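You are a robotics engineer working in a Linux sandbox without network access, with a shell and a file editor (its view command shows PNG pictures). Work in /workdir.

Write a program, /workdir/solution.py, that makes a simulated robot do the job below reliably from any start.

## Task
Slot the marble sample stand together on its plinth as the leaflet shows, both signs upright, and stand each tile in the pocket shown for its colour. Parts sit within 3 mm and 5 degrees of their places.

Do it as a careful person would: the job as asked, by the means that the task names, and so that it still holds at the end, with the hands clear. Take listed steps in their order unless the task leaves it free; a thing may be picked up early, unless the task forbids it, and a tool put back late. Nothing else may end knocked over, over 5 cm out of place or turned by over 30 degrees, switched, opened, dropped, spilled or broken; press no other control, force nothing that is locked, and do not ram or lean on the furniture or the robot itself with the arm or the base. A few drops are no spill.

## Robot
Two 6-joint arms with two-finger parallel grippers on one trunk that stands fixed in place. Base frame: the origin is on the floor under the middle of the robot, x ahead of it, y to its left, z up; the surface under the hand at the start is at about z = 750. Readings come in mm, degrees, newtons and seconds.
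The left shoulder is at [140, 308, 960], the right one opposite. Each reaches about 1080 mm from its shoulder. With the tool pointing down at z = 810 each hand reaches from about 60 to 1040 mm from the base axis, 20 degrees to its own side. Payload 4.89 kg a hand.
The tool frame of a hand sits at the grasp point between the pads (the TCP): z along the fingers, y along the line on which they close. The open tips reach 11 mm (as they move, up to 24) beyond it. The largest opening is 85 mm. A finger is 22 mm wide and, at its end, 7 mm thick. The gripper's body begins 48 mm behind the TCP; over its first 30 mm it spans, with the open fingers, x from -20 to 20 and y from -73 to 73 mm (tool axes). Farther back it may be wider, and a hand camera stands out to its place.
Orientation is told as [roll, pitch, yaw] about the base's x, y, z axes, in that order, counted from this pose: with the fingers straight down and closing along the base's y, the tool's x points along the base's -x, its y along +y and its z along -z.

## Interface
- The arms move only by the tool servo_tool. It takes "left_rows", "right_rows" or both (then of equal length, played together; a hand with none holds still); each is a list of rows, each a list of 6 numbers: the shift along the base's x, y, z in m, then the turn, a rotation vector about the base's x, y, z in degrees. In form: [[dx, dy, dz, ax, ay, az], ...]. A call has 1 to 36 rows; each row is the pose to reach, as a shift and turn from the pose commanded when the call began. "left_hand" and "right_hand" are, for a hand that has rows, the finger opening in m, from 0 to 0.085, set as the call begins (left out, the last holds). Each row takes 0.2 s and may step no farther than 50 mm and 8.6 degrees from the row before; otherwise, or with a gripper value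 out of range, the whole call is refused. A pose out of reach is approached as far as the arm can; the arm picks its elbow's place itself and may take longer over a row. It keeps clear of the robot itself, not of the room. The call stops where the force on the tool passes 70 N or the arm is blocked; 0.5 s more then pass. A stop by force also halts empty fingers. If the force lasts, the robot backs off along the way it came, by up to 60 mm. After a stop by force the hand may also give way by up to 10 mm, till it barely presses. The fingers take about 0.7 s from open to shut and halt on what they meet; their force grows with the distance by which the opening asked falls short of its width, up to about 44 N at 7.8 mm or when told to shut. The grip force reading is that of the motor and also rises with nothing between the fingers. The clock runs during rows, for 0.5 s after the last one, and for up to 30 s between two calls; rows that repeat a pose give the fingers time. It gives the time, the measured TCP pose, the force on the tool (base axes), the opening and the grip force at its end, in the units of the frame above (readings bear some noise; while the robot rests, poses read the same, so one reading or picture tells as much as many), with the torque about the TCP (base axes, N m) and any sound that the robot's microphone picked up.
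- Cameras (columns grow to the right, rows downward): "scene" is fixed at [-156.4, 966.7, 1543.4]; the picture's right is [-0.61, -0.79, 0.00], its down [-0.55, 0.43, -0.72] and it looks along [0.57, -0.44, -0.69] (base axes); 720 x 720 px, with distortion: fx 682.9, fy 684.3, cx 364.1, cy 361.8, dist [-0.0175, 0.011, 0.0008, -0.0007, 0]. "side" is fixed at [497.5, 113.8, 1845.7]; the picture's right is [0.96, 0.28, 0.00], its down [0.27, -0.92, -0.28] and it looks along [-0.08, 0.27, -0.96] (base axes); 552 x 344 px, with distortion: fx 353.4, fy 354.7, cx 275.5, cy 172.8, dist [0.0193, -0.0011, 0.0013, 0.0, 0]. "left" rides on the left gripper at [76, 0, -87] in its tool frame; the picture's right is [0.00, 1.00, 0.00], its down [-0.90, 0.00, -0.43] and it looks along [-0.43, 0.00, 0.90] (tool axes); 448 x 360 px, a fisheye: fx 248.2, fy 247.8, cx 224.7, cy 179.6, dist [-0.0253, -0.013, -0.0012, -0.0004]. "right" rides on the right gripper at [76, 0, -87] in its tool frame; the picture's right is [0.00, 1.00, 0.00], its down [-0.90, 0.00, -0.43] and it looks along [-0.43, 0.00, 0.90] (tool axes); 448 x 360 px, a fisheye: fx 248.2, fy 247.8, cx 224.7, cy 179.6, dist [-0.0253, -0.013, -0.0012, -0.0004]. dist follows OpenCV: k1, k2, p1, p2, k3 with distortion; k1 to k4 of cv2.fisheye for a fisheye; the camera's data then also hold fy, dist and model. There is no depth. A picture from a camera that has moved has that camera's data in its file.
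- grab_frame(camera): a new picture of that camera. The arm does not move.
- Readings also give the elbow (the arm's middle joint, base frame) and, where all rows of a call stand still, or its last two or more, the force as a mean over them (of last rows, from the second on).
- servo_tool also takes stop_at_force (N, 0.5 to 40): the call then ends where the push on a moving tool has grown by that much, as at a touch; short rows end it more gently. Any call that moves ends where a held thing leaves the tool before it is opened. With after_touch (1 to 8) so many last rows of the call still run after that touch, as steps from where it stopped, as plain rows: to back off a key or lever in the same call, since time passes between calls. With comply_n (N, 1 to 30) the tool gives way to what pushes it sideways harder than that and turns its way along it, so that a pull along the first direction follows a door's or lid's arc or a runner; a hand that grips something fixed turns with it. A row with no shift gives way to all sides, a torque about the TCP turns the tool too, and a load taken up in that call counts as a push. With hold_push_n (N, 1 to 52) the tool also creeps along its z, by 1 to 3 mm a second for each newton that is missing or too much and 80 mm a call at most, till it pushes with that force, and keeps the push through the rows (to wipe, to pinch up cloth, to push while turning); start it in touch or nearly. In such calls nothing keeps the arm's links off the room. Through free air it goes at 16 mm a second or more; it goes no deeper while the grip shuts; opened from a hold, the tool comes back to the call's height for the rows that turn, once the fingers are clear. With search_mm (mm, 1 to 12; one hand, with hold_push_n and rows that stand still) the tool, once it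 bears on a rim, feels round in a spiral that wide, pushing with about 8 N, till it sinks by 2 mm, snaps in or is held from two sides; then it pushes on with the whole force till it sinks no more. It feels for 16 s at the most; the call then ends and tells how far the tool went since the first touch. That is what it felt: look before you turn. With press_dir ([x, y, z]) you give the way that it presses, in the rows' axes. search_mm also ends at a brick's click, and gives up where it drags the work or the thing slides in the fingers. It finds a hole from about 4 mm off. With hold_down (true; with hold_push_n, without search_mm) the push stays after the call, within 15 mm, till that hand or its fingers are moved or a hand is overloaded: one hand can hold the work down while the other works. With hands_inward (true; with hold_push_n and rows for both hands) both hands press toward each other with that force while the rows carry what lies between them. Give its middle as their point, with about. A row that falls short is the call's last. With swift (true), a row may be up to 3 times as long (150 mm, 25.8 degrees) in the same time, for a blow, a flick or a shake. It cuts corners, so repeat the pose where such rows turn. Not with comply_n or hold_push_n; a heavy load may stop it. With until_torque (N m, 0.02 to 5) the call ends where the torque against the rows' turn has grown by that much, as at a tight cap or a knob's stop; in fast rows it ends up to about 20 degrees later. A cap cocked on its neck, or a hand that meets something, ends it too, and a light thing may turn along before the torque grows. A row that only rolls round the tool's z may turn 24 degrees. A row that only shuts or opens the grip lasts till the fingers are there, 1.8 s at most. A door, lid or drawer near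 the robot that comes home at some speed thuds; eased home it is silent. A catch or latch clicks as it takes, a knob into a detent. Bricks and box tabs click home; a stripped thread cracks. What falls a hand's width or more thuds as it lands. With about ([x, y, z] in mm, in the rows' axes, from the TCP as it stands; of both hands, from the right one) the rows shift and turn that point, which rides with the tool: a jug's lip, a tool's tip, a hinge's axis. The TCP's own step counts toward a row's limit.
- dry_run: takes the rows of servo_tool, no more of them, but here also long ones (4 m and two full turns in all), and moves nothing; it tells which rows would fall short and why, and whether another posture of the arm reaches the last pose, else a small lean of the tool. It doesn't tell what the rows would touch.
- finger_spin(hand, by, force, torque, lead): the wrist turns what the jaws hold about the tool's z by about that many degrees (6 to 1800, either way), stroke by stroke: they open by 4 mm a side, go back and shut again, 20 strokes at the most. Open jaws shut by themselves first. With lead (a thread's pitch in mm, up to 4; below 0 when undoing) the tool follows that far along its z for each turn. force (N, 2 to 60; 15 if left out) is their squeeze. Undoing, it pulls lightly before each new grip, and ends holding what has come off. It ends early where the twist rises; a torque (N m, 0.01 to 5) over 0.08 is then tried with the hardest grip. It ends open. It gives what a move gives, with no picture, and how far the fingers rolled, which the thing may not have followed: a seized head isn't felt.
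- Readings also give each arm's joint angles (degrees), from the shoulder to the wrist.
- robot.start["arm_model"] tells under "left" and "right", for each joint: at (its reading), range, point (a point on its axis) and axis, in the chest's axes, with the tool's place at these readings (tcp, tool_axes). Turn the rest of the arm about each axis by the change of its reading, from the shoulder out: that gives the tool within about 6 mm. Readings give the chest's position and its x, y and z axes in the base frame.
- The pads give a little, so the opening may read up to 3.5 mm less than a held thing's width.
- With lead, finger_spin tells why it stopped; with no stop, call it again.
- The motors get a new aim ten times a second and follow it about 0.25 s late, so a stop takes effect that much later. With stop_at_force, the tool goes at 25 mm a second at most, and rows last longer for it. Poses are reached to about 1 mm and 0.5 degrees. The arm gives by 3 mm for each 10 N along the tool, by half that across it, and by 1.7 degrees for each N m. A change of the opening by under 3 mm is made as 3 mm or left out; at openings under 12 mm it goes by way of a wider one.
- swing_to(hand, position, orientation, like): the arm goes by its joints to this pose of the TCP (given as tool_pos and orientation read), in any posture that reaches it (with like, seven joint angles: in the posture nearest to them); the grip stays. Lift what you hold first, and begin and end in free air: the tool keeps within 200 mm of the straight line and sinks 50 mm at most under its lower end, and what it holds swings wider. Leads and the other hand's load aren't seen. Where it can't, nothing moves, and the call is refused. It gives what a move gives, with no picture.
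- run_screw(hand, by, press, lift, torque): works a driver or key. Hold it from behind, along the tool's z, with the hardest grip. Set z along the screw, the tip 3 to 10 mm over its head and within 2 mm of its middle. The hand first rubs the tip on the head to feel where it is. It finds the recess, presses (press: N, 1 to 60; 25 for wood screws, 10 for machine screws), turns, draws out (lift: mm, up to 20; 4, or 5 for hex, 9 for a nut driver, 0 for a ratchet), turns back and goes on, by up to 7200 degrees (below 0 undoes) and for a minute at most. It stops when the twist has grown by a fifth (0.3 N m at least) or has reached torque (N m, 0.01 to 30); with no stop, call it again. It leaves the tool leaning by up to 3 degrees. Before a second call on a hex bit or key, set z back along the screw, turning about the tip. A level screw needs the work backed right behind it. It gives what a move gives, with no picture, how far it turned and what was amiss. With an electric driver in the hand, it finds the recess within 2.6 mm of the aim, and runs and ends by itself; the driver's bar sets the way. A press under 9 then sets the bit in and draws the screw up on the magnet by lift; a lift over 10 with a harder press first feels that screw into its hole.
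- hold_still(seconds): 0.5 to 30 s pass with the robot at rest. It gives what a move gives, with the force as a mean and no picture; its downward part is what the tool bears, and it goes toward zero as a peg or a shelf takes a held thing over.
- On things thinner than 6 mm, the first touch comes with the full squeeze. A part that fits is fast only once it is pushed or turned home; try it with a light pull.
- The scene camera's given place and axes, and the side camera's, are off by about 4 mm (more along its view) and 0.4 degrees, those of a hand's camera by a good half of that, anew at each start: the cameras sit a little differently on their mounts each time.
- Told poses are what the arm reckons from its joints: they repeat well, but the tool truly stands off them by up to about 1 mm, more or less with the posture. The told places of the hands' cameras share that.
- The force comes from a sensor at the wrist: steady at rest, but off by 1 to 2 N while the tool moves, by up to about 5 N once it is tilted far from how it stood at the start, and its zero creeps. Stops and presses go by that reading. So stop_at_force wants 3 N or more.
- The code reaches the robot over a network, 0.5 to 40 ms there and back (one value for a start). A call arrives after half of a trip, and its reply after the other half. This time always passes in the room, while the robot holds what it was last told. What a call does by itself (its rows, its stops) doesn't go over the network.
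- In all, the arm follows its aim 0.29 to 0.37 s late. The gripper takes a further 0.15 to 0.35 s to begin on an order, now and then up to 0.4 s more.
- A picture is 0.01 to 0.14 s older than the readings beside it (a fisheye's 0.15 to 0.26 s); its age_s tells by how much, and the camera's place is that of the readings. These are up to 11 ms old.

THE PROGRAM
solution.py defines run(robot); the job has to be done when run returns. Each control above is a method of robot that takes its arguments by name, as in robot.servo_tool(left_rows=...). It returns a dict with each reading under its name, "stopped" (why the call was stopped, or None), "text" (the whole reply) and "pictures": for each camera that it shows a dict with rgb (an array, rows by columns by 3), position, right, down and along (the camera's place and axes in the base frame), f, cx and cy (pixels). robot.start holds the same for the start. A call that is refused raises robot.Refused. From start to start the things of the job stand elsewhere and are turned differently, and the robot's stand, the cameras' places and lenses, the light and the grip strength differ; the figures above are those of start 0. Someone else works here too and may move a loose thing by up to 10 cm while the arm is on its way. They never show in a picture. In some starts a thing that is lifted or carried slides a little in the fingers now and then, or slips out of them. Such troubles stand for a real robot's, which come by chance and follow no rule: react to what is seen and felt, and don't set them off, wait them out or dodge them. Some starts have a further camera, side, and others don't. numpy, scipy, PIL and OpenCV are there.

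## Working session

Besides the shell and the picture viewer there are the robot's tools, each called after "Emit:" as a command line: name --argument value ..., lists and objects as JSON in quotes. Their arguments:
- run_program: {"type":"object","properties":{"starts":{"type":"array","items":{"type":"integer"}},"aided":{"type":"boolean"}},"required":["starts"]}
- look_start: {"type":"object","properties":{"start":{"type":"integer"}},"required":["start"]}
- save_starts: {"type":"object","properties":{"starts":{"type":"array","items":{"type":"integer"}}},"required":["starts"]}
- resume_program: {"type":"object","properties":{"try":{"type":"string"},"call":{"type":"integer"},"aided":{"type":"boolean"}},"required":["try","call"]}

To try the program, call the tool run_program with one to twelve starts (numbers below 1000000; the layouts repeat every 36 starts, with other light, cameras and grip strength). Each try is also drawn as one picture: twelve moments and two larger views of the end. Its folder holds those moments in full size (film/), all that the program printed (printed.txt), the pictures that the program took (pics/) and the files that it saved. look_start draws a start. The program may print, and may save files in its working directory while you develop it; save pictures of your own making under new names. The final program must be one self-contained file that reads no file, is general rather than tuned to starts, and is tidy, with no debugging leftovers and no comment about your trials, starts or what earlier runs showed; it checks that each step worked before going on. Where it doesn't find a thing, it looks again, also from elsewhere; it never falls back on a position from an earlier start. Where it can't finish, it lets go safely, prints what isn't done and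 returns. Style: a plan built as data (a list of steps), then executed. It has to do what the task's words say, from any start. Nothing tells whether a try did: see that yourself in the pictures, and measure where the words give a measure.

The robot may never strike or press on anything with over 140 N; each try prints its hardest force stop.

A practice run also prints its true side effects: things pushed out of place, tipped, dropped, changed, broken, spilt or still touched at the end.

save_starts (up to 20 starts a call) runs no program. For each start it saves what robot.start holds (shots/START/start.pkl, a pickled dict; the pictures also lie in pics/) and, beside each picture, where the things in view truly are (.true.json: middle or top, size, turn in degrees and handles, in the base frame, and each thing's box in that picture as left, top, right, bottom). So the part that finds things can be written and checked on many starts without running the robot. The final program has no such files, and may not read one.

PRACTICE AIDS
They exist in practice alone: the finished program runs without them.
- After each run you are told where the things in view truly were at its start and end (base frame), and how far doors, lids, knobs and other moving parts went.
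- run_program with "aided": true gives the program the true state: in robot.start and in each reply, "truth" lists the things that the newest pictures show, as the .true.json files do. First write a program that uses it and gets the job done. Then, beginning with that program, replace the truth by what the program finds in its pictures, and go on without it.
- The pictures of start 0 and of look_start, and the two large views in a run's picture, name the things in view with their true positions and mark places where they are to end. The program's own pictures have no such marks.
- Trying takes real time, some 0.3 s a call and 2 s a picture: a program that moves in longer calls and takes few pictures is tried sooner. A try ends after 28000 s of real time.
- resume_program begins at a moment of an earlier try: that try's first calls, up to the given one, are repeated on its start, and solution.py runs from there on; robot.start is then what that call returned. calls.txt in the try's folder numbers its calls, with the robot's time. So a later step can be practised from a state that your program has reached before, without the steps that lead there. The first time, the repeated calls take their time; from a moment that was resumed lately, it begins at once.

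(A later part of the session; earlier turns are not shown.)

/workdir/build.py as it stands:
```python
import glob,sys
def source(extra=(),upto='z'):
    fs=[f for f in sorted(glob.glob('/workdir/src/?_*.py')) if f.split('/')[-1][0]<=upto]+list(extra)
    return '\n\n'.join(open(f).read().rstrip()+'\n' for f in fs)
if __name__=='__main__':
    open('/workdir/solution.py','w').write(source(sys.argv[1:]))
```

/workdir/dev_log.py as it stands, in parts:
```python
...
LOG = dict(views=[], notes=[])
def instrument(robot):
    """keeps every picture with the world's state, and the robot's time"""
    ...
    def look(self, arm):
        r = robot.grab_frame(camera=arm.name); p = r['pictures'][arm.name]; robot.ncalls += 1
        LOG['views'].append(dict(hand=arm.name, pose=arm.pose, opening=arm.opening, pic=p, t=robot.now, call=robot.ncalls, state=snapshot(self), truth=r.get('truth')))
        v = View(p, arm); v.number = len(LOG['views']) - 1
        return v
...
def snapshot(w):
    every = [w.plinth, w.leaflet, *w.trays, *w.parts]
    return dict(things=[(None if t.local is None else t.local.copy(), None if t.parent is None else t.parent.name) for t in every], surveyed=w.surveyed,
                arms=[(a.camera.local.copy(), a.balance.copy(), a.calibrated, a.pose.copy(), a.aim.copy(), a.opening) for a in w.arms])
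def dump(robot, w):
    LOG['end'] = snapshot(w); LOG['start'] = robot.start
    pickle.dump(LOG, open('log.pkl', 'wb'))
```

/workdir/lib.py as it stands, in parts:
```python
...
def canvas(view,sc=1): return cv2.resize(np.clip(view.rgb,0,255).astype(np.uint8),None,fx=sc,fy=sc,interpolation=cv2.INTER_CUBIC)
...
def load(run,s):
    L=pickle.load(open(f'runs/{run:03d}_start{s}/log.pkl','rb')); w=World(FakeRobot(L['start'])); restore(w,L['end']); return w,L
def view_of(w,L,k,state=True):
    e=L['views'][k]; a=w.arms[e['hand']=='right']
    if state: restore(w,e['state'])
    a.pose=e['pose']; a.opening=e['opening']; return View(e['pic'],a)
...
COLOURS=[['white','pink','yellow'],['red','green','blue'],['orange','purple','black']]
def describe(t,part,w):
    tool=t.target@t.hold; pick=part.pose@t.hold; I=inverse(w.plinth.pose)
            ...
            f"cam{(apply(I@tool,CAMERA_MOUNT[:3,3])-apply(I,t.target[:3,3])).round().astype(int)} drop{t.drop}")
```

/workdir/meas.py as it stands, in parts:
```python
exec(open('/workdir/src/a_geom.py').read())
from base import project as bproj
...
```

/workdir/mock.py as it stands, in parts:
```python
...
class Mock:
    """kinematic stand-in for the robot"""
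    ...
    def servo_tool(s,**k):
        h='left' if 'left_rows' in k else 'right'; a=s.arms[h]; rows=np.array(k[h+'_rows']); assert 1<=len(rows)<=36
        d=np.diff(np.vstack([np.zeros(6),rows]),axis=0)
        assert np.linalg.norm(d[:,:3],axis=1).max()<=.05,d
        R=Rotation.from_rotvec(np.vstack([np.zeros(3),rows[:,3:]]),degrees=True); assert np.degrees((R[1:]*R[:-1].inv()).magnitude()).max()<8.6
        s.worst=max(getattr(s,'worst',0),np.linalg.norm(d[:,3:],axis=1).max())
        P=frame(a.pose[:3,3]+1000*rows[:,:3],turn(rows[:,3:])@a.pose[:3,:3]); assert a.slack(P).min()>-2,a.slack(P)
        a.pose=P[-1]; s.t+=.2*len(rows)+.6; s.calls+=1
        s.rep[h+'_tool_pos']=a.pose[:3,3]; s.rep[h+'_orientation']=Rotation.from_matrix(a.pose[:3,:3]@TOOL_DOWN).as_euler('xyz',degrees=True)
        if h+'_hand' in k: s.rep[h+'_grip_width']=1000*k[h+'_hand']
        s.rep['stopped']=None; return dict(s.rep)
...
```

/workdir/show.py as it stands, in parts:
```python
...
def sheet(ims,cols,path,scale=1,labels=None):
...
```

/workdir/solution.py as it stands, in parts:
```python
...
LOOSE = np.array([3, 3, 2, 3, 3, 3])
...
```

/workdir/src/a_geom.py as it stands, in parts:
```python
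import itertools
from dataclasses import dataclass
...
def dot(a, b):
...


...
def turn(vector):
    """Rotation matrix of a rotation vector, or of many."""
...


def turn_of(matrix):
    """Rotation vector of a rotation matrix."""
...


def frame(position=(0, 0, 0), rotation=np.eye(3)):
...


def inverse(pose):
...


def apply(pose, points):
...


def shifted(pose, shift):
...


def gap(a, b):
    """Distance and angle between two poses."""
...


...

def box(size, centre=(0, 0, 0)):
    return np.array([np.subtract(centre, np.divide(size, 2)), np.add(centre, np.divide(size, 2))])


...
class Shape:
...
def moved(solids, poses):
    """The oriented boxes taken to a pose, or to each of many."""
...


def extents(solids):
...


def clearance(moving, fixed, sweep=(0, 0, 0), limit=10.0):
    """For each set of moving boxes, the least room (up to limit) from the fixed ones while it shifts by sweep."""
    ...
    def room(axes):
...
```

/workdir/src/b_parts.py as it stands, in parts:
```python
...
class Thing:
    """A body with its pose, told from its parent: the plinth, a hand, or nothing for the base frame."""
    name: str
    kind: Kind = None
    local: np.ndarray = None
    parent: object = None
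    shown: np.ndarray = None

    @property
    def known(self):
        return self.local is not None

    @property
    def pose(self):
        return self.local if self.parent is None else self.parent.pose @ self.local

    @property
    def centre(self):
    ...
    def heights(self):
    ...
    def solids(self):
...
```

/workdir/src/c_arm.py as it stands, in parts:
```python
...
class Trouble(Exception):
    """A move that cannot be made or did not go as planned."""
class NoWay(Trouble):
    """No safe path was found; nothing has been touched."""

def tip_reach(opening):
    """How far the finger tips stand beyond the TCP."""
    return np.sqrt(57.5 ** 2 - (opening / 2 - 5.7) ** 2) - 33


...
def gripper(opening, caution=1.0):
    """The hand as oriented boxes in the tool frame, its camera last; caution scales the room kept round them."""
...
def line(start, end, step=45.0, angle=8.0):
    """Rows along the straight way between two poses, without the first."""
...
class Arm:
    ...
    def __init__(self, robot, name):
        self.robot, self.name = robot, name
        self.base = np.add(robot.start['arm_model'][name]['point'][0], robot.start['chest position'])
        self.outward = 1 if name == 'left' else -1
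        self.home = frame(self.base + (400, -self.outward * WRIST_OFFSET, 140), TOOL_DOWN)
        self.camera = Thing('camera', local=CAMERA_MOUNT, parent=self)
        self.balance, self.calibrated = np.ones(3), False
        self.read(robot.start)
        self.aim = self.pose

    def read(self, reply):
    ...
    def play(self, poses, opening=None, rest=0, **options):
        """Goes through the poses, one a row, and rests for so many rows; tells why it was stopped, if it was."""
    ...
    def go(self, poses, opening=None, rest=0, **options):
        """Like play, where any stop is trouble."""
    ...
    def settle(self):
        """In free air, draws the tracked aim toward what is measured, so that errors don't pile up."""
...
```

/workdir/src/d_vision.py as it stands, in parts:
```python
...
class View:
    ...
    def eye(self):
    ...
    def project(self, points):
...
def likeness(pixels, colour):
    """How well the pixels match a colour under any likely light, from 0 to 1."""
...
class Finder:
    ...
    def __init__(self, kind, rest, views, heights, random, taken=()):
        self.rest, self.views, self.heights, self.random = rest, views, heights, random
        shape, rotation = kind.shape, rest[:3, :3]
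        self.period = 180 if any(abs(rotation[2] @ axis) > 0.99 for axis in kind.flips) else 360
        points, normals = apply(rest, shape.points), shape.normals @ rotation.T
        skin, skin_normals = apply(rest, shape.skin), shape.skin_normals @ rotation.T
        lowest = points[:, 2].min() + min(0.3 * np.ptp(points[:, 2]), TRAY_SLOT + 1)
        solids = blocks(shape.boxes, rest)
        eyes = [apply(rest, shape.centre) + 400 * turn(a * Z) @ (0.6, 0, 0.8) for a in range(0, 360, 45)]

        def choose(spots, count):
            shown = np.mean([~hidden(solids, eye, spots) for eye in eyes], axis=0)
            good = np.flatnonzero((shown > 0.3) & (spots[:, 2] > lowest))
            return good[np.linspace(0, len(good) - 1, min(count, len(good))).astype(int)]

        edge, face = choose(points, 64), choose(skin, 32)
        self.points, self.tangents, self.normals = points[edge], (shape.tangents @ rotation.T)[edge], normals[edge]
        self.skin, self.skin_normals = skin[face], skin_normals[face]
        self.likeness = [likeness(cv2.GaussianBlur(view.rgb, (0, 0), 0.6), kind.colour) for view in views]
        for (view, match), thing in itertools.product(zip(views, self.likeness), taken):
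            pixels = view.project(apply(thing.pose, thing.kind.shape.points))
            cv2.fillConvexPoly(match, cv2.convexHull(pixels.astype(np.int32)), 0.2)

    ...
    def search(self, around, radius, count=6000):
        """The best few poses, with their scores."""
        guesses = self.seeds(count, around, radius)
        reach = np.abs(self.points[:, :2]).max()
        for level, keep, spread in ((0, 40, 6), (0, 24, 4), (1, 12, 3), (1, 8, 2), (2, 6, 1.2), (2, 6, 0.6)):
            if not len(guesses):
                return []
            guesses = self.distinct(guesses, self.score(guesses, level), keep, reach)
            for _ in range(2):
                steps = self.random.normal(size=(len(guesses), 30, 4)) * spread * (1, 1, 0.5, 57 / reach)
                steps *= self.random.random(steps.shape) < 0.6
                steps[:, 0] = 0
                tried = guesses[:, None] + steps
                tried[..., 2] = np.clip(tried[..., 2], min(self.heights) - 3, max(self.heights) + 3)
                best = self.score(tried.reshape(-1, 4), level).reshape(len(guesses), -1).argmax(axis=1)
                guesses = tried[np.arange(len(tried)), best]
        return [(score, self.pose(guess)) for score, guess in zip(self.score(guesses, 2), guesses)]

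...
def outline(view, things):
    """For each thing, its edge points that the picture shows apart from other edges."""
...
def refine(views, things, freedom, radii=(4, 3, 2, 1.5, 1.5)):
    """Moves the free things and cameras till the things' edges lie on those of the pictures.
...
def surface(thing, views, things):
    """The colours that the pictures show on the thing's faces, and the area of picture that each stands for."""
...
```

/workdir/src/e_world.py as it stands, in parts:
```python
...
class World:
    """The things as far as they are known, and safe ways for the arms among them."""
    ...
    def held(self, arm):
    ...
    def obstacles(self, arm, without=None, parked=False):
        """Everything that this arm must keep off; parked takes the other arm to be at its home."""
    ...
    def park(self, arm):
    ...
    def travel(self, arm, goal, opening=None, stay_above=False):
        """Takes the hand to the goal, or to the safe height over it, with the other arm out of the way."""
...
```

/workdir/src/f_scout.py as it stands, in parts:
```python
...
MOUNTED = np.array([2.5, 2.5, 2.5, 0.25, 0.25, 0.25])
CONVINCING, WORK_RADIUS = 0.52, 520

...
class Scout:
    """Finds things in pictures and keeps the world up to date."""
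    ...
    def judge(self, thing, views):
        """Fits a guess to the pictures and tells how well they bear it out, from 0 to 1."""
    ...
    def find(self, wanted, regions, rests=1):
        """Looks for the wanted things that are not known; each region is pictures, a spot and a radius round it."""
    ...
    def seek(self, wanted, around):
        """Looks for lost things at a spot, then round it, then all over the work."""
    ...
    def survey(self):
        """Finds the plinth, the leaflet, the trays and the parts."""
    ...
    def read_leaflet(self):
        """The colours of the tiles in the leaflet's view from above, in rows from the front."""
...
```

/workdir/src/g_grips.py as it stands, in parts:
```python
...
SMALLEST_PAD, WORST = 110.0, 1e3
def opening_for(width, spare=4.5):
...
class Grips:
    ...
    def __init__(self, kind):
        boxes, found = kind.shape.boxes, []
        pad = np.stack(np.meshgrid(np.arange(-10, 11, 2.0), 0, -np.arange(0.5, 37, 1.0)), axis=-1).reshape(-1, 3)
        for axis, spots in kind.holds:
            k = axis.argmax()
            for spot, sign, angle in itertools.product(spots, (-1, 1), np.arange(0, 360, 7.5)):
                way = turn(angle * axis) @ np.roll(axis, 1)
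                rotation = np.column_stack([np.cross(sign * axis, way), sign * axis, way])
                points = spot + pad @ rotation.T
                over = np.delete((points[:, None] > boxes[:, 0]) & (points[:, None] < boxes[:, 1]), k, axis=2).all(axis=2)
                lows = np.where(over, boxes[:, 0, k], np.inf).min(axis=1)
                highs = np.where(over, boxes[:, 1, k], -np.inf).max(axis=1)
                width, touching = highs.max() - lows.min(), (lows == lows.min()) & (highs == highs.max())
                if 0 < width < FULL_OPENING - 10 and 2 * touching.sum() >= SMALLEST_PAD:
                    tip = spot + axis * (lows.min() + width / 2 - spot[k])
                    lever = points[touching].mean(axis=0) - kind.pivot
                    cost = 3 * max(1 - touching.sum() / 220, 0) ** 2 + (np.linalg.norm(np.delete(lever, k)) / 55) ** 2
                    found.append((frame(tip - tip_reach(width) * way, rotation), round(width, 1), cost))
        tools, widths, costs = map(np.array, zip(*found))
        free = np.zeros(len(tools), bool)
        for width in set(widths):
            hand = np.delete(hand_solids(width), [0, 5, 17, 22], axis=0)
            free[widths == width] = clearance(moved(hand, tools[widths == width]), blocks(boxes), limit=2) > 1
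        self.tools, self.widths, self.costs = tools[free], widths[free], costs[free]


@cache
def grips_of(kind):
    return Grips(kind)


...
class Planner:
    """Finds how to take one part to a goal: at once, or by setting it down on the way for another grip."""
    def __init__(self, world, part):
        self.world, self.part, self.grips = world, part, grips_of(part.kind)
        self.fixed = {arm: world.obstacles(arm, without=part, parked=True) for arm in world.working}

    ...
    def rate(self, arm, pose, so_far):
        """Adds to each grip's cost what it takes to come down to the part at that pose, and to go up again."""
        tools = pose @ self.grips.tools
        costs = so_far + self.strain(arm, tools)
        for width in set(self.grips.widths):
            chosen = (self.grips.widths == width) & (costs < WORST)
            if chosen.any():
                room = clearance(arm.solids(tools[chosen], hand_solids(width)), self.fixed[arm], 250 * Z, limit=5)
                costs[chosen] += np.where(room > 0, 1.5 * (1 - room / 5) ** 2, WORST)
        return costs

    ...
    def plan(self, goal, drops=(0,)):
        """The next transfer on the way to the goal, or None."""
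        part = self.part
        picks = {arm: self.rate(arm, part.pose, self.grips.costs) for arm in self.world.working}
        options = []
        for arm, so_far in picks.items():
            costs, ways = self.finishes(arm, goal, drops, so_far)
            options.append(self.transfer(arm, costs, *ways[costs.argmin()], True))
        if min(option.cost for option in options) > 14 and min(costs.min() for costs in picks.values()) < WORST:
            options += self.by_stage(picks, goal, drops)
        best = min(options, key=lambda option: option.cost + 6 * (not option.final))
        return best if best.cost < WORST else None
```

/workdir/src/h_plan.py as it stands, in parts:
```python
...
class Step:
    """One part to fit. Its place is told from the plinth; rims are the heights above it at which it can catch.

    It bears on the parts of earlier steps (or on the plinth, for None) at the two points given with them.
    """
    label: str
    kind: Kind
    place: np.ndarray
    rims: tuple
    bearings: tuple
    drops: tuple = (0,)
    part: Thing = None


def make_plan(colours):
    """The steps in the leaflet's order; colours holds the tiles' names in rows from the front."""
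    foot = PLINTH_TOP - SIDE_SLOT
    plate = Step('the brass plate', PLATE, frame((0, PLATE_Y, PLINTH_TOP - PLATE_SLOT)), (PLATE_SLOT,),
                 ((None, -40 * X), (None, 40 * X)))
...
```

```bash
cd /workdir; cat _b.py; cat tr.py; cat runs/009_start27/printed.txt; ls runs/009_start27; head -c 1500 runs/009_start27/calls.txt
```

```text
from lib import *
cols={}
for s in map(int,sys.argv[1:]):
    w,V=calibrated(s); c=w.plinth.centre; T=tr.truth(s); F=room(s); S=Scout(w); t0=time.time(); logs=[]
    for a in w.arms:
        if any(v.camera is a.camera for v in V): S.balance(a,V)
    sg=S.sightings
    def sg2(*a): r=sg(*a); logs.extend(r); return r
    S.sightings=sg2
    ov=[v for v in V if v.tag in('over','cal')]
    S.find([w.leaflet]+w.trays,[(ov,c,480)])
    mer=lambda p:next(m for m,t in logs if np.allclose(t.pose,p.pose))
    print('start',s,[ (round(mer(t),2),apply(inverse(F),t.centre).round(),round(turn_of(inverse(F)@t.pose)[2])) if t.known else None for t in [w.leaflet]+w.trays],round(time.time()-t0,1))
    R=[([v for v in V if v.tag=='over' or (v.tag=='tray' and apply(inverse(F),v.eye)[0]*apply(inverse(F),tray.centre)[0]>0)],tray.centre,260) for tray in w.trays if tray.known]
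    S.find(w.parts,R); o=[]
    for p in w.parts:
        if not p.known: continue
        cols.setdefault(p.name,[]).append(p.shown)
        e=min([np.linalg.norm(p.centre-x['centre']) for x in T if kind_of(x['name']) is p.kind] or [-1])
        o.append(f"{p.name.split()[0]} {mer(p):.2f}"+(f' ERR{e:.0f}' if e>4 else '')+('' if p.pose[2,2]>.999 else f' tilt{np.degrees(np.arccos(p.pose[2,2])):.0f}'))
    rest=[(round(m,2),[k for k,v in dict(TILES,plate=PLATE,header=HEADER,side=SIDE,rail=RAIL).items() if v is t.kind][0],apply(inverse(F),t.centre).round()) for m,t in sorted(logs,key=lambda x:-x[0]) if t.kind.holds and not w.overlaps(t,w.things)][:2]
    print('  ',', '.join(o),'| false',rest,round(time.time()-t0,1),'missing',[p.name for p in w.parts if not p.known])
for k,v in cols.items(): print(k,np.median(v,axis=0).round(),np.round(max(colour_gap(x,np.median(v,axis=0)) for x in v),1),end='; ')
show_all([v for v in V if v.tag=='tray'][:4],w.things,sc=1.7)
import json,glob,pickle,numpy as np
def truth(s):
    T={}
    for f in glob.glob(f'/workdir/shots/{s}/pics/*.true.json'):
        for t in json.load(open(f))['things']:
            T[(t['name'],tuple(t['centre']))]=t
    return [T[k] for k in sorted(T)]
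def start(s): return pickle.load(open(f'/workdir/shots/{s}/start.pkl','rb'))
missing ['tray', 'tray'] views 11 t 61.3 cpu 14
[['white', 'pink', 'yellow'], ['red', 'green', 'blue'], ['orange', 'purple', 'black']] 12
calls.txt
film
film.png
log.pkl
pics
printed.txt
solution.py
1 3.0 s servo_tool
2 6.1 s servo_tool
3 6.1 s grab_frame
4 10.0 s servo_tool
5 10.0 s grab_frame
6 13.6 s servo_tool
7 13.6 s grab_frame
8 16.6 s servo_tool
9 16.6 s grab_frame
10 19.1 s servo_tool
11 19.1 s grab_frame
12 22.6 s servo_tool
13 24.3 s servo_tool
14 24.3 s grab_frame
15 27.8 s servo_tool
16 29.5 s servo_tool
17 29.5 s grab_frame
18 45.1 s servo_tool
19 45.1 s grab_frame
20 48.6 s servo_tool
21 48.6 s grab_frame
22 52.6 s servo_tool
23 54.9 s servo_tool
24 54.9 s grab_frame
25 58.4 s servo_tool
26 61.3 s servo_tool
27 61.3 s grab_frame
28 65.3 s servo_tool
29 65.3 s grab_frame
```

```bash
cd /workdir; python - <<'E'
import re
def sub(path,a,b,n=1):
    s=open(path).read(); assert s.count(a)>=1,(path,a); open(path,'w').write(s.replace(a,b) if n==0 else s.replace(a,b,n))
# geometry
sub('src/a_geom.py','''def box(size, centre''','''def nudged(pose, points, shifts):
    """The pose after two points on either side of its origin are shifted a little, all in its own axes."""
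    axis = points[1] - points[0]
    return pose @ frame(shifts.mean(axis=0), turn(np.degrees(np.cross(axis, shifts[1] - shifts[0])) / dot(axis, axis)))


def box(size, centre''')
# things
sub('src/b_parts.py','''        return self.local is not None

''','''        return self.local is not None and getattr(self.parent, 'known', True)

''')
sub('src/b_parts.py','''    shown: np.ndarray = None

''','''    shown: np.ndarray = None
    last_seen: np.ndarray = None

''')
s=open('src/b_parts.py').read().rstrip()
s+='''

    def forget(self):
        self.last_seen, self.local, self.parent = self.centre, None, None
'''
open('src/b_parts.py','w').write(s)
# arm
sub('src/c_arm.py','''def tip_reach(''','''class Changed(Trouble):
    """Things are no longer as they were when the move was planned."""


def tip_reach(''')
# finder keeps to the heights at which things rest
sub('src/d_vision.py','''                tried[..., 2] = np.clip(tried[..., 2], min(self.heights) - 3, max(self.heights) + 3)
''','''                resting = self.heights[np.abs(tried[..., 2:3] - self.heights).argmin(axis=-1)]
                tried[..., 2] = np.clip(tried[..., 2], resting - 1, resting + 2)
''')
sub('src/d_vision.py','''        self.rest, self.views, self.heights, self.random = rest, views, heights, random''','''        self.rest, self.views, self.heights, self.random = rest, views, np.array(heights, float), random''')
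E
cat > src/i_work.py <<'E'
# ---------------------------------------------------------------- doing the steps

ABOVE, BELOW = 3.0, 3.0
HOPS = (0, 0.8, -0.8, 1.7, -1.7)
TRIES = 10


class Fitter:
    """Carries out the steps of a plan, and checks each before the next."""

    def __init__(self, world, scout):
        self.world, self.scout = world, scout

    def goal(self, step):
        """The step's place, shifted and turned with the parts that it bears on."""
        points = step.points
        shifts = np.array([apply(inverse(step.place) @ (other.part.local @ inverse(other.place) if other else np.eye(4))
                                 @ step.place, point) - point for other, point in step.bearings])
        return nudged(self.world.plinth.pose @ step.place, points, shifts * (1, 1, 0))

    def choose(self, step):
        """The part that is easiest to take to the step's place, and its next transfer."""
        world = self.world
        self.scout.find_missing()
        parts = [part for part in world.parts if part.kind is step.kind and part.known and part.parent is not world.plinth]
        parts = [part for part in parts if part.parent] or parts
        options = [(Planner(world, part).plan(self.goal(step), step.drops), part) for part in parts]
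        options = [option for option in options if option[0]]
        if not options:
            for part in parts:
                if part.parent is None:
                    part.forget()
            raise NoWay(f'no way is found to take {step.label}')
        transfer, part = min(options, key=lambda option: option[0].cost)
        if transfer.final:
            symmetry = inverse(self.goal(step)) @ transfer.target
            part.local, transfer.hold = part.local @ inverse(symmetry), symmetry @ transfer.hold
        return part, transfer

    def roomy_opening(self, arm, part, tool, width):
        """The opening that leaves most room between the part and its neighbours, for the way down or up."""
        fixed = self.world.obstacles(arm, without=part, parked=True)
        openings = [opening_for(width, spare) for spare in (4.5, 7, 10, 14, 19, 24)]
        rooms = [float(clearance(arm.solids(tool, gripper(opening)), fixed, 250 * Z)) for opening in openings]
        if rooms[0] < -1:
            raise Changed(f'there is no room for the hand at the {part.name}')
        return max(zip(np.minimum(np.add(rooms, 1), (np.array(openings) - width) / 2).round(1), openings))[1]

    def clear_of(self, part, tool, opening):
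        """The tool's pose raised till the fingers are just over the part."""
        fingers = moved(gripper(opening)[:10], tool)
        return shifted(tool, max(part.heights.max() + 8 - (fingers[:, 0, 2] - extents(fingers)[:, 2]).min(), 10) * Z)

    def pick(self, part, transfer):
        world, arm, views = self.world, transfer.arm, []
        for high in (True, False):
            grasp = part.pose @ transfer.hold
            opening = self.roomy_opening(arm, part, grasp, transfer.width)
            world.travel(arm, self.clear_of(part, grasp, opening), opening, stay_above=high)
            views.append(world.look(arm))
            self.scout.confirm(part, views)
        grasp = part.pose @ transfer.hold
        opening = self.roomy_opening(arm, part, grasp, transfer.width)
        over = shifted(grasp, (arm.aim[2, 3] - grasp[2, 3]) * Z)
        try:
            arm.go(line(arm.aim, over) + line(over, grasp, 5), opening, rest=1, stop_at_force=7)
            slip = inverse(arm.pose) @ part.pose @ transfer.hold
            arm.go([], max(transfer.width - 10, 0))
            if not -4.5 < arm.opening - transfer.width < 2:
                raise Trouble(f'the fingers did not close on the {part.name}')
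        except Trouble:
            arm.play([], opening)
            arm.play(line(arm.aim, shifted(arm.aim, (over[2, 3] - arm.aim[2, 3]) * Z), 15))
            part.forget()
            raise
        part.parent, arm.holding = arm, arm.opening
        part.local = frame(slip[:3, 3] * (1, 0, 1), turn(turn_of(slip) * Y)) @ inverse(transfer.hold)
        arm.go([shifted(arm.aim, height * Z) for height in (2, 5, 9, 14)])

    def bring(self, part, transfer, goal, height):
        """Takes the held part to a height over its goal, looking twice; goal gives the pose as it is known by then."""
        world, arm = self.world, transfer.arm
        for high in (True, False):
            planned = goal() @ inverse(part.local)
            world.travel(arm, shifted(planned, (height + 2) * Z), stay_above=high)
            self.scout.measure(world.look(arm), part)
            if max(gap(goal() @ inverse(part.local), planned)) > 4:
                raise Changed(f'the {part.name} or its place has moved')

    def resisted(self, arm, unloaded, points):
        """How far the arm gives at these points under the push that it feels."""
        force, moment = arm.force - unloaded[0], arm.moment - unloaded[1]
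        return (0.3 * force[2] + np.cross(np.radians(1.7 * moment), points - arm.pose[:3, 3])[:, 2]).max()

    def insert(self, step, part, drop):
        """Lowers the held part past each rim; where it catches, it is rocked about, then set on a little aside."""
        arm, goal, points = part.parent, self.goal(step), step.points
        shifts = np.tile((step.rims[0] + ABOVE) * Z, (2, 1))

        def tool(shifts):
            return nudged(goal, points, shifts) @ inverse(part.local)

        def caught(ends):
            return self.resisted(arm, unloaded, apply(goal, points[ends])) > 1.2

        arm.go([tool(shifts)], rest=2)
        unloaded = arm.force, arm.moment
        order = np.argsort(np.linalg.norm(apply(part.local, points), axis=1))
        groups = [order] if step.bearings[0][0] is step.bearings[1][0] else [order[:1], order[1:]]
        for rim, ends in itertools.product(step.rims, groups):
            lowered = np.isin(range(2), ends)[:, None]
            for hop in HOPS:
                over, under = (np.where(lowered, shifts * (1, 1, 0) + height * Z, shifts) + hop * X
                               for height in (rim + ABOVE, rim - BELOW))
                lift = [tool(over - hop * X), tool(over), tool(over)] if hop else [tool(over)]
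                arm.go(lift + line(tool(over), tool(under), 2), rest=2)
                if caught(ends):
                    circles = [radius * turn(45 * k * Z) @ X for radius in (1.6, 2.6) for k in range(8)]
                    arm.go([tool(under + lowered * circle) for circle in circles] + [tool(under)], rest=2)
                if not caught(ends):
                    shifts = under
                    break
            else:
                arm.go(line(arm.aim, tool(np.tile((step.rims[0] + 10) * Z, (2, 1))), 3))
                raise Trouble(f'{step.label} does not go in')
        arm.go(line(arm.aim, tool(shifts * (1, 1, 0) + (drop or -1) * Z), 2), rest=2)
        self.resisted(arm, unloaded, apply(goal, points))

    def let_go(self, part, pose, parent=None):
        arm = part.parent
        opening = self.roomy_opening(arm, part, arm.aim, arm.holding)
        arm.go([], opening)
        part.put(pose, parent)
        arm.go(line(arm.aim, self.clear_of(part, arm.aim, opening), 10), rest=2)
        arm.settle()

    def put(self, step, part, transfer):
        arm = transfer.arm
        if not transfer.final:
            self.bring(part, transfer, lambda: transfer.target, 6)
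            arm.go(line(arm.aim, shifted(transfer.target, -Z) @ inverse(part.local), 1.5), rest=2)
            return self.let_go(part, transfer.target)
        self.bring(part, transfer, lambda: self.goal(step), step.rims[0] + ABOVE)
        self.insert(step, part, transfer.drop)
        self.scout.measure(self.world.look(arm), part)
        distance, angle = gap(part.pose, shifted(self.goal(step), transfer.drop * Z))
        if distance > 3 or angle > 3:
            arm.go(line(arm.aim, shifted(arm.aim, (step.rims[0] + 10) * Z), 3))
            raise Changed(f'{step.label} has slid in the fingers')
        self.let_go(part, self.goal(step), self.world.plinth)
        if self.scout.seated(part, step.place, self.world.look(arm)):
            step.part = part

    def recover(self):
        """After trouble, finds out whether the hands still hold their parts."""
        for arm in self.world.working:
            part = self.world.held(arm)
            if part:
                arm.play([], rest=2)
                if arm.opening < arm.holding - 2:
                    part.forget()

    def fit(self, step):
        for _ in range(TRIES):
            try:
                part, transfer = self.choose(step)
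                if part.parent is None:
                    self.pick(part, transfer)
                self.put(step, part, transfer)
            except Trouble as trouble:
                print(f'{step.label}: {trouble}')
                self.recover()
            if step.part:
                return
        raise Trouble(f'{step.label} could not be fitted')
E
python - <<'E'
def sub(path,a,b,n=1):
    s=open(path).read(); assert s.count(a)>=1,(path,a); open(path,'w').write(s.replace(a,b) if n==0 else s.replace(a,b,n))
p='/workdir/src/h_plan.py'
sub(p,'''    part: Thing = None

''','''    part: Thing = None

    @property
    def points(self):
        return np.array([point for _, point in self.bearings])

''')
p='/workdir/src/c_arm.py'
sub(p,"self.balance, self.calibrated = np.ones(3), False","self.balance, self.calibrated, self.holding = np.ones(3), False, 0.0")
p='/workdir/src/g_grips.py'
sub(p,'''        self.world, self.part, self.grips = world, part, grips_of(part.kind)
''','''        self.world, self.part, self.grips = world, part, copy.copy(grips_of(part.kind))
        self.held = np.zeros(len(self.grips.costs), bool)
        if part.parent:
            self.grips.add(inverse(part.local), round(part.parent.holding))
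            self.held = np.append(self.held, True)
''')
sub(p,'''        self.tools, self.widths, self.costs = tools[free], widths[free], costs[free]
''','''        self.tools, self.widths, self.costs = tools[free], widths[free], costs[free]

    def add(self, tool, width):
        nearest = self.widths[np.abs(self.widths - width).argmin()]
        self.tools, self.widths = np.vstack([self.tools, [tool]]), np.append(self.widths, nearest)
        self.costs = np.append(self.costs, 2.0)
''')
sub(p,'''                costs[chosen] += np.where(room > 0, 1.5''','''                costs[chosen] += np.where(room + self.held[chosen] > 0, 1.5''')
sub(p,'''        picks = {arm: self.rate(arm, part.pose, self.grips.costs) for arm in self.world.working}
''','''        picks = {arm: np.where(self.held & (arm is part.parent), 0, WORST) if part.parent else
                 self.rate(arm, part.pose, self.grips.costs) for arm in self.world.working}
''')
sub('/workdir/src/a_geom.py','import itertools','import copy\nimport itertools')
p='/workdir/src/f_scout.py'
sub(p,'''CONVINCING, WORK_RADIUS = 0.52, 520''','''AS_SEEN = np.array([2, 2, 1, 0.15, 0.15, 1])
IN_HAND = np.array([2, 0.3, 2, 0.4, 2, 0.4])
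SEATED = np.array([0.35, 0.35, 0.02, 0.02, 0.02, 0.15])
CONVINCING, DOUBTFUL, WORK_RADIUS = 0.52, 0.35, 520''')
s=open(p).read().rstrip()
s+='''

    def find_missing(self):
        world = self.world
        for part in world.parts:
            if not part.known and part.last_seen is not None:
                self.seek([other for other in world.parts if other.parent is None], part.last_seen)

    def confirm(self, part, views):
        """Fits a loose part to the pictures; if it has gone, it is looked for nearby."""
        if self.judge(part, views) < DOUBTFUL:
            part.forget()
            self.find([part], [(views[-1:], part.last_seen, 140)])
            raise Changed(f'the {part.name} is not where it was')

    def level_plinth(self):
        plinth = self.world.plinth
        plinth.local = frame((*plinth.local[:2, 3], self.world.table), turn(np.degrees(np.arctan2(*plinth.local[1::-1, 0])) * Z))

    def measure(self, view, held):
        """Fits the stand and the held part to one picture, so that they are known well against each other."""
        world = self.world
        self.level_plinth()
        freedom = {part: SEATED for part in world.parts if part.parent is world.plinth}
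        return refine([view], world.things, freedom | {world.plinth: AS_SEEN, held: IN_HAND})

    def seated(self, part, place, view):
        """Whether the picture shows the part at its place on the plinth."""
        world, expected = self.world, part.local
        merit = self.judge(part, [view])
        distance, angle = gap(part.local, place)
        part.local = expected
        refine([view], world.things, {part: 2 * SEATED, world.plinth: AS_SEEN / 3}, (2, 1.5, 1.5))
        return True
'''
open(p,'w').write(s)
E
cat > dev_run.py <<'E'
def spy(cls, name, after):
    old = getattr(cls, name)
    def new(self, *a, **k):
        r = old(self, *a, **k); after(self, r, *a, **k); return r
    setattr(cls, name, new)
def f1(v): return '(' + ' '.join(f'{x:.1f}' for x in np.ravel(v)) + ')'
def dp(a, b):
    d = inverse(a) @ b; return f1(d[:3, 3]) + f1(turn_of(d))
def log(*a): LOG['notes'].append(' '.join(map(str, a)))
def watch(robot, w):
    def stamp(): return f'[{robot.now:.0f}s #{robot.ncalls} v{len(LOG["views"]) - 1}]'
    def chosen(self, r, step):
        part, t = r; tool = t.target @ t.hold
        log(stamp(), step.label, t.arm.name[0], 'final' if t.final else 'STAGE', f'c{t.cost:.1f} w{t.width:.0f} drop{t.drop} tip', f1(apply(t.hold, (0, 0, tip_reach(t.width)))), 'way', f1(t.hold[:3, 2]))
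        self.cur = step
    spy(Fitter, 'choose', chosen)
    oc = Scout.confirm
    def confirm(self, part, views):
        before = part.pose; m = self.judge(part, views); after = part.pose; part.local = before
        log('  ', stamp(), f'confirm {m:.2f}', dp(before, after)); return oc(self, part, views)
    Scout.confirm = confirm
    spy(Fitter, 'pick', lambda self, r, part, t: log('  ', stamp(), f'held w{t.arm.opening:.1f} F', f1(t.arm.force)))
    om = Scout.measure
    def measure(self, view, held):
        a, b = held.local, w.plinth.pose; r = om(self, view, held); d = held.local @ inverse(a)
        log('  ', stamp(), f'measure held {r[held][0]:.2f}/{r[held][1]:.0f}', f1(d[:3, 3]) + f1(turn_of(d)), f'plinth {r[w.plinth][0]:.2f}/{r[w.plinth][1]:.0f}', dp(b, w.plinth.pose)); return r
    Scout.measure = measure
    def res(self, r, arm, unloaded, points):
        part = w.held(arm); g = self.goal(self.cur)
        log('     ', stamp(), f'give {r:.1f} F', f1(arm.force - unloaded[0]), 'M', f1(10 * (arm.moment - unloaded[1])), 'at', f1(apply(inverse(g) @ part.pose, self.cur.points) - self.cur.points))
    spy(Fitter, 'resisted', res)
    os_ = Scout.seated
    def seated(self, part, place, view):
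        e = part.local; m = self.judge(part, [view]); l = part.local; part.local = e; r = os_(self, part, place, view)
        log('  ', stamp(), f'seated {r} {m:.2f}', dp(place, l), '->', dp(place, part.local)); return r
    Scout.seated = seated
def run(robot):
    instrument(robot); w = World(robot); s = Scout(w); watch(robot, w); LOG['steps'] = []
    try:
        s.survey(); print('missing', [t.name for t in [w.leaflet, *w.trays, *w.parts] if not t.known], 'views', len(LOG['views']), 't', robot.now)
        LOG['colours'] = s.read_leaflet(); plan = make_plan(LOG['colours']); f = Fitter(w, s)
        for step in plan:
            LOG['steps'].append(dict(call=robot.ncalls, state=snapshot(w), parts=[w.parts.index(x.part) for x in plan if x.part]))
            f.fit(step)
        for arm in w.working: w.park(arm)
        print('done', robot.now)
    except Exception:
        import traceback; print(traceback.format_exc()[-700:])
    finally:
        dump(robot, w); open('notes.txt', 'w').write('\n'.join(LOG['notes']) + '\n')
E
cat > _m.py <<'E'
# runs the executor on a kinematic mock, with vision switched off
from mock import *
exec(open('dev_log.py').read()); exec(open('dev_run.py').read())
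s=int(sys.argv[1]); w,L=load(9,s); rb=Mock(s); instrument(rb); w.robot=rb
for a in w.arms: a.robot=rb; rb.arms[a.name].pose=a.pose; a.aim=a.pose
S=Scout(w); V=[view_of(w,L,k,False) for k in range(len(L['views']))][:10]
for a in w.arms: a.pose=a.aim
F=room(s); S.find(w.trays,[(V,apply(F,(k*295,-70,0)),100) for k in (-1,1)])
p=w.parts[0]; p.local[2,3]=754
World.look=lambda s,a:None; Scout.confirm=lambda *a:None; Scout.measure=lambda *a:None; Scout.seated=lambda *a:True
f=Fitter(w,S); old=rb.servo_tool
def sv(**k):
    r=old(**k); h='left' if 'left_rows' in k else 'right'
    if h+'_hand' in k and not any(k[h+'_rows'][0]) and len(k[h+'_rows'])==1 and 1000*k[h+'_hand']<f.w: r[h+'_grip_width']=rb.rep[h+'_grip_width']=f.w
    r['time']=rb.t; rb.now=rb.t; return r
rb.servo_tool=sv
def ch(self,r,step): f.w=r[1].width; print(step.label,describe(r[1],r[0],w),round(rb.t),rb.calls)
spy(Fitter,'choose',ch)
for st in make_plan(COLOURS): f.fit(st)
E
python _m.py 27 2>&1 | tail -30
```

```text
the brass plate l final c0.9 w5 tip[ 0  0 13] tilt0/0 cam[ 76   0 124] drop0 0 0
the left side l final c0.2 w10 tip[ 0 26 50] tilt8/7 cam[  0 -64 151] drop0 23 12
the right side l final c0.2 w10 tip[ 0 26 50] tilt8/7 cam[  0 -64 151] drop0 54 25
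the front rail l final c0.9 w22 tip[ 0  0 12] tilt0/0 cam[ 76   0 124] drop0 82 37
the middle rail l final c0.7 w22 tip[-30   0   8] tilt8/7 cam[ 31   0 128] drop0 112 53
the back rail l STAGE c9.2 w25 tip[60  3 12] tilt38/53 cam[-58 125 -53] drop0 146 70
the back rail l final c3.6 w22 tip[30  0  8] tilt75/15 cam[-72   0  96] drop0 173 81
the header sign l final c0.0 w6 tip[ 0  0 18] tilt1/0 cam[ 76   0 129] drop0 209 98
the orange tile l final c0.4 w54 tip[ 0 -3 30] tilt9/7 cam[  0 -92 127] drop0 237 113
the black tile l final c0.3 w54 tip[ 0 -3 30] tilt7/7 cam[  0 -92 127] drop0 261 125
the purple tile l final c4.6 w54 tip[ 0 -3 48] tilt0/0 cam[  0  79 155] drop8 285 137
the red tile l final c0.2 w54 tip[ 0  0 30] tilt7/7 cam[  0 -89 127] drop0 307 149
the blue tile l final c0.2 w54 tip[ 0  0 30] tilt7/7 cam[  0 -89 127] drop0 332 161
the green tile l final c4.6 w54 tip[ 0  3 48] tilt2/0 cam[  0  73 155] drop8 357 173
the white tile l final c0.2 w54 tip[ 0 -3 30] tilt1/0 cam[  0  79 137] drop0 378 185
the yellow tile l final c0.2 w54 tip[ 0 -3 30] tilt0/0 cam[  0  79 137] drop0 400 197
the pink tile l final c4.6 w54 tip[ 0 -3 48] tilt1/0 cam[  0 -79 155] drop8 423 209
```

```bash
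cd /workdir; python - <<'E'
def sub(path,a,b,n=1):
    s=open(path).read(); assert s.count(a)>=1,(path,a); open(path,'w').write(s.replace(a,b) if n==0 else s.replace(a,b,n))
sub('src/i_work.py','''            part.local, transfer.hold = part.local @ inverse(symmetry), symmetry @ transfer.hold
''','''            part.local = part.local @ inverse(symmetry)
            transfer.hold, transfer.target = symmetry @ transfer.hold, self.goal(step)
''')
E
python build.py dev_log.py dev_run.py
```

```text
(no output)
```

Emit:
run_program --starts '[17,1,0]'

```text
start 17: the program ran to its end; ended at 98 s after 49 calls; force stops 0; side effects: none; picture: runs/010_start17/film.png
truly, at the start (base frame, mm): slate plinth middle [508.0, 505.0, 760.0], turned -86.0 degrees; stepped side middle [538.0, 888.0, 829.0], turned -91.0 degrees; stepped side middle [509.0, 99.0, 829.0], turned -91.0 degrees; sample rail middle [357.0, 790.0, 774.0], turned -91.0 degrees; white marble tile middle [548.0, 273.0, 784.0], turned -91.0 degrees; pink marble tile middle [483.0, 808.0, 784.0], turned -91.0 degrees; yellow marble tile middle [486.0, 180.0, 784.0], turned -91.0 degrees; sample rail middle [414.0, 789.0, 774.0], turned -91.0 degrees; red marble tile middle [552.0, 713.0, 784.0], turned -91.0 degrees; green marble tile middle [428.0, 276.0, 784.0], turned -91.0 degrees; blue marble tile middle [553.0, 808.0, 784.0], turned -91.0 degrees; sample rail middle [376.0, 277.0, 774.0], turned 96.0 degrees; orange marble tile middle [546.0, 178.0, 784.0], turned -91.0 degrees; purple marble tile middle [488.0, 275.0, 784.0], turned -91.0 degrees; black marble tile middle [482.0, 713.0, 784.0], turned -91.0 degrees; header sign middle [611.0, 197.0, 779.0], turned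 -91.0 degrees
truly, at the end (base frame, mm): slate plinth middle [508.0, 505.0, 760.0], turned -86.0 degrees; stepped side middle [538.0, 888.0, 829.0], turned -91.0 degrees; stepped side middle [509.0, 99.0, 829.0], turned -91.0 degrees; sample rail middle [357.0, 790.0, 774.0], turned -91.0 degrees; white marble tile middle [548.0, 273.0, 784.0], turned -91.0 degrees; pink marble tile middle [483.0, 808.0, 784.0], turned -91.0 degrees; yellow marble tile middle [486.0, 180.0, 784.0], turned -91.0 degrees; sample rail middle [414.0, 789.0, 774.0], turned -91.0 degrees; red marble tile middle [552.0, 713.0, 784.0], turned -91.0 degrees; green marble tile middle [428.0, 276.0, 784.0], turned -91.0 degrees; blue marble tile middle [553.0, 808.0, 784.0], turned -91.0 degrees; sample rail middle [376.0, 277.0, 774.0], turned 96.0 degrees; orange marble tile middle [546.0, 178.0, 784.0], turned -91.0 degrees; purple marble tile middle [488.0, 275.0, 784.0], turned -91.0 degrees; black marble tile middle [482.0, 713.0, 784.0], turned -91.0 degrees; header sign middle [611.0, 197.0, 779.0], turned -91.0 degrees
missing [] views 8 t 54.3
the brass plate: the brass plate is not where it was
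the brass plate: the brass plate is not where it was
the brass plate: the brass plate is not where it was
the brass plate: no way is found to take the brass plate
the brass plate: the brass plate is not where it was
the brass plate: the brass plate is not where it was
the brass plate: the brass plate is not where it was
the brass plate: the brass plate is not where it was
the brass plate: the brass plate is not where it was
the brass plate: the brass plate is not where it was
Traceback (most recent call last):
  File "solution.py", line 1726, in run
    f.fit(step)
    ~~~~~^^^^^^
  File "solution.py", line 1653, in fit
    raise Trouble(f'{step.label} could not be fitted')
<run_path>.Trouble: the brass plate could not be fitted

start 1: the program ran to its end; ended at 148 s after 66 calls; force stops 0; side effects: none; picture: runs/010_start1/film.png
truly, at the start (base frame, mm): slate plinth middle [750.0, -103.0, 760.0], turned -133.0 degrees; stepped side middle [1033.0, 171.0, 829.0], turned -134.0 degrees; stepped side middle [466.0, -378.0, 829.0], turned -137.0 degrees; sample rail middle [834.0, 223.0, 774.0], turned -134.0 degrees; white marble tile middle [618.0, -284.0, 784.0], turned -137.0 degrees; pink marble tile middle [938.0, 151.0, 784.0], turned -134.0 degrees; yellow marble tile middle [507.0, -305.0, 784.0], turned -137.0 degrees; sample rail middle [906.0, 211.0, 774.0], turned 54.0 degrees; red marble tile middle [924.0, 34.0, 784.0], turned -134.0 degrees; green marble tile middle [536.0, -196.0, 784.0], turned -137.0 degrees; blue marble tile middle [989.0, 103.0, 784.0], turned -134.0 degrees; sample rail middle [391.0, -221.0, 774.0], turned -138.0 degrees; orange marble tile middle [548.0, -349.0, 784.0], turned -137.0 degrees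; purple marble tile middle [577.0, -240.0, 784.0], turned -137.0 degrees; black marble tile middle [873.0, 82.0, 784.0], turned -134.0 degrees; header sign middle [607.0, -383.0, 779.0], turned -137.0 degrees
truly, at the end (base frame, mm): slate plinth middle [750.0, -103.0, 760.0], turned -133.0 degrees; stepped side middle [1033.0, 171.0, 829.0], turned -134.0 degrees; stepped side middle [466.0, -378.0, 829.0], turned -137.0 degrees; sample rail middle [834.0, 223.0, 774.0], turned -134.0 degrees; white marble tile middle [618.0, -284.0, 784.0], turned -137.0 degrees; pink marble tile middle [938.0, 151.0, 784.0], turned -134.0 degrees; yellow marble tile middle [507.0, -305.0, 784.0], turned -137.0 degrees; sample rail middle [906.0, 211.0, 774.0], turned 54.0 degrees; red marble tile middle [924.0, 34.0, 784.0], turned -134.0 degrees; green marble tile middle [536.0, -196.0, 784.0], turned -137.0 degrees; blue marble tile middle [989.0, 103.0, 784.0], turned -134.0 degrees; sample rail middle [391.0, -221.0, 774.0], turned -138.0 degrees; orange marble tile middle [548.0, -349.0, 784.0], turned -137.0 degrees; purple marble tile middle [577.0, -240.0, 784.0], turned -137.0 degrees; black marble tile middle [873.0, 82.0, 784.0], turned -134.0 degrees; header sign middle [607.0, -383.0, 779.0], turned -137.0 degrees
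missing [] views 12 t 79.3
the brass plate: the brass plate is not where it was
the brass plate: the brass plate is not where it was
the brass plate: the brass plate is not where it was
the brass plate: the brass plate is not where it was
the brass plate: the brass plate is not where it was
the brass plate: the brass plate is not where it was
the brass plate: the brass plate is not where it was
the brass plate: the brass plate is not where it was
the brass plate: the brass plate is not where it was
the brass plate: the brass plate is not where it was
Traceback (most recent call last):
  File "solution.py", line 1726, in run
    f.fit(step)
    ~~~~~^^^^^^
  File "solution.py", line 1653, in fit
    raise Trouble(f'{step.label} could not be fitted')
<run_path>.Trouble: the brass plate could not be fitted

start 0: the program ran to its end; ended at 102 s after 49 calls; force stops 0; side effects: none; picture: runs/010_start0/film.png
truly, at the start (base frame, mm): slate plinth middle [522.0, 461.0, 760.0], turned 178.0 degrees; stepped side middle [543.0, 845.0, 829.0], turned -90.0 degrees; stepped side middle [477.0, 64.0, 829.0], turned -97.0 degrees; sample rail middle [334.0, 684.0, 774.0], turned -115.0 degrees; white marble tile middle [531.0, 234.0, 784.0], turned -97.0 degrees; pink marble tile middle [488.0, 765.0, 784.0], turned -90.0 degrees; yellow marble tile middle [461.0, 146.0, 784.0], turned -97.0 degrees; sample rail middle [661.0, 746.0, 761.0], turned 94.0 degrees; red marble tile middle [558.0, 670.0, 784.0], turned -90.0 degrees; green marble tile middle [412.0, 248.0, 784.0], turned -97.0 degrees; blue marble tile middle [558.0, 765.0, 784.0], turned -90.0 degrees; sample rail middle [344.0, 180.0, 774.0], turned -97.0 degrees; orange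 marble tile middle [521.0, 140.0, 784.0], turned -97.0 degrees; purple marble tile middle [472.0, 241.0, 784.0], turned -97.0 degrees; black marble tile middle [488.0, 670.0, 784.0], turned -90.0 degrees; header sign middle [587.0, 152.0, 779.0], turned -97.0 degrees
truly, at the end (base frame, mm): slate plinth middle [522.0, 461.0, 760.0], turned 178.0 degrees; stepped side middle [543.0, 845.0, 829.0], turned -90.0 degrees; stepped side middle [477.0, 64.0, 829.0], turned -97.0 degrees; sample rail middle [334.0, 684.0, 774.0], turned -115.0 degrees; white marble tile middle [531.0, 234.0, 784.0], turned -97.0 degrees; pink marble tile middle [488.0, 765.0, 784.0], turned -90.0 degrees; yellow marble tile middle [461.0, 146.0, 784.0], turned -97.0 degrees; sample rail middle [661.0, 746.0, 761.0], turned 94.0 degrees; red marble tile middle [558.0, 670.0, 784.0], turned -90.0 degrees; green marble tile middle [412.0, 248.0, 784.0], turned -97.0 degrees; blue marble tile middle [558.0, 765.0, 784.0], turned -90.0 degrees; sample rail middle [344.0, 180.0, 774.0], turned -97.0 degrees; orange marble tile middle [521.0, 140.0, 784.0], turned -97.0 degrees; purple marble tile middle [472.0, 241.0, 784.0], turned -97.0 degrees; black marble tile middle [488.0, 670.0, 784.0], turned -90.0 degrees; header sign middle [587.0, 152.0, 779.0], turned -97.0 degrees
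missing [] views 9 t 52.4
the brass plate: the brass plate is not where it was
the brass plate: the brass plate is not where it was
the brass plate: the brass plate is not where it was
the brass plate: the brass plate is not where it was
the brass plate: the brass plate is not where it was
the brass plate: the brass plate is not where it was
the brass plate: the brass plate is not where it was
the brass plate: the brass plate is not where it was
the brass plate: the brass plate is not where it was
the brass plate: the brass plate is not where it was
Traceback (most recent call last):
  File "solution.py", line 1726, in run
    f.fit(step)
    ~~~~~^^^^^^
  File "solution.py", line 1653, in fit
    raise Trouble(f'{step.label} could not be fitted')
<run_path>.Trouble: the brass plate could not be fitted
```

```bash
cd /workdir; for s in 17 1 0; do head -8 runs/010_start$s/notes.txt; done; cat > _a.py <<'E'
from lib import *
ims=[]
for s,k in ((17,9),(1,13),(0,10)):
    w,L=load(10,s); v=view_of(w,L,k); p=w.parts[0]
    c=v.project(p.centre[None])[0].astype(int); 
    im=canvas(v,4); im2=im.copy()
    ch=outline(v,w.things)[p]
    for q in (v.project(apply(p.pose,p.kind.shape.points[ch]))+.5)*4-.5: cv2.circle(im2,tuple(np.round(q*16).astype(int)),14,(0,255,255),-1,cv2.LINE_AA,4)
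    sl=(slice(max(c[1]*4-300,0),c[1]*4+300),slice(c[0]*4-150,c[0]*4+150))
    ims+=[im[sl],im2[sl]]
    cols,ar=surface(p,[v],w.things); print(s,np.median(cols,axis=0),len(cols),refine([v],[p]+[t for t in w.things if t is not p],{p:LOOSE})[p],np.average(likeness(cols,p.kind.colour),weights=ar))
sheet(ims,6,'v/a.png')
E
python _a.py
```

```text
[58s #24 v8] the brass plate l final c1.2 w5 drop0 tip (30.0 -0.0 17.0) way (-0.0 -0.0 -1.0)
   [64s #27 v9] confirm 0.00 (-0.1 -0.4 -0.0)(0.1 -0.0 -0.1)
[64s #27 v9] the brass plate l final c1.3 w5 drop0 tip (30.0 -0.0 17.0) way (-0.0 -0.0 -1.0)
   [66s #29 v10] confirm 0.00 (-1.3 0.3 0.7)(0.4 0.9 0.0)
[66s #29 v10] the brass plate l final c1.3 w5 drop0 tip (30.0 -0.0 17.0) way (0.0 -0.0 -1.0)
   [68s #31 v11] confirm 0.00 (-0.2 0.4 -0.1)(1.0 -0.5 -0.5)
[76s #35 v13] the brass plate l final c1.3 w5 drop0 tip (30.0 -0.0 17.0) way (-0.0 -0.0 -1.0)
   [78s #37 v14] confirm 0.00 (0.1 -0.1 -0.1)(-0.0 -0.0 -0.2)
[83s #37 v12] the brass plate r final c0.9 w5 drop0 tip (-0.0 -0.0 17.0) way (0.0 0.0 -1.0)
   [88s #40 v13] confirm 0.00 (0.2 -0.3 -0.1)(0.1 0.0 0.2)
[88s #40 v13] the brass plate r final c1.1 w5 drop0 tip (-0.0 -0.0 17.0) way (0.0 0.0 -1.0)
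   [95s #43 v14] confirm 0.00 (-0.5 -0.3 0.2)(0.1 -0.3 -0.2)
[95s #43 v14] the brass plate r final c0.9 w5 drop0 tip (-0.0 -0.0 13.0) way (0.0 0.0 -1.0)
   [102s #46 v15] confirm 0.00 (-0.6 -0.2 0.8)(-0.0 0.5 0.4)
[102s #46 v15] the brass plate r final c0.9 w5 drop0 tip (-0.0 -0.0 13.0) way (0.0 0.0 -1.0)
   [110s #49 v16] confirm 0.00 (-0.1 0.5 -0.3)(0.3 -0.7 -0.0)
[56s #24 v9] the brass plate l final c0.9 w5 drop0 tip (0.0 0.0 17.0) way (0.0 -0.0 -1.0)
   [59s #26 v10] confirm 0.00 (-0.8 -0.2 -0.3)(0.1 -0.7 -0.3)
[59s #26 v10] the brass plate l final c1.2 w5 drop0 tip (0.0 0.0 17.0) way (0.0 -0.0 -1.0)
   [61s #28 v11] confirm 0.00 (-0.4 -0.4 -0.1)(0.3 0.9 0.3)
[61s #28 v11] the brass plate l final c0.9 w5 drop0 tip (0.0 0.0 13.0) way (0.0 -0.0 -1.0)
   [68s #31 v12] confirm 0.00 (0.7 -0.1 1.1)(0.6 -0.5 0.1)
[68s #31 v12] the brass plate l final c0.9 w5 drop0 tip (0.0 0.0 13.0) way (0.0 -0.0 -1.0)
   [76s #34 v13] confirm 0.00 (1.2 -0.2 -0.5)(-0.2 1.1 -0.2)
17 [99.44 83.7  26.21] 23 (np.float64(0.8871114543144415), np.float64(127.90457333144879)) 0.8252166211511032
1 [108.99  88.53  26.06] 23 (np.float64(0.9006164020460771), np.float64(157.68723532585696)) 0.9175038375837206
0 [94.19 74.69 21.63] 23 (np.float64(0.8687969704171873), np.float64(151.30580811991203)) 0.8920297658713907
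```

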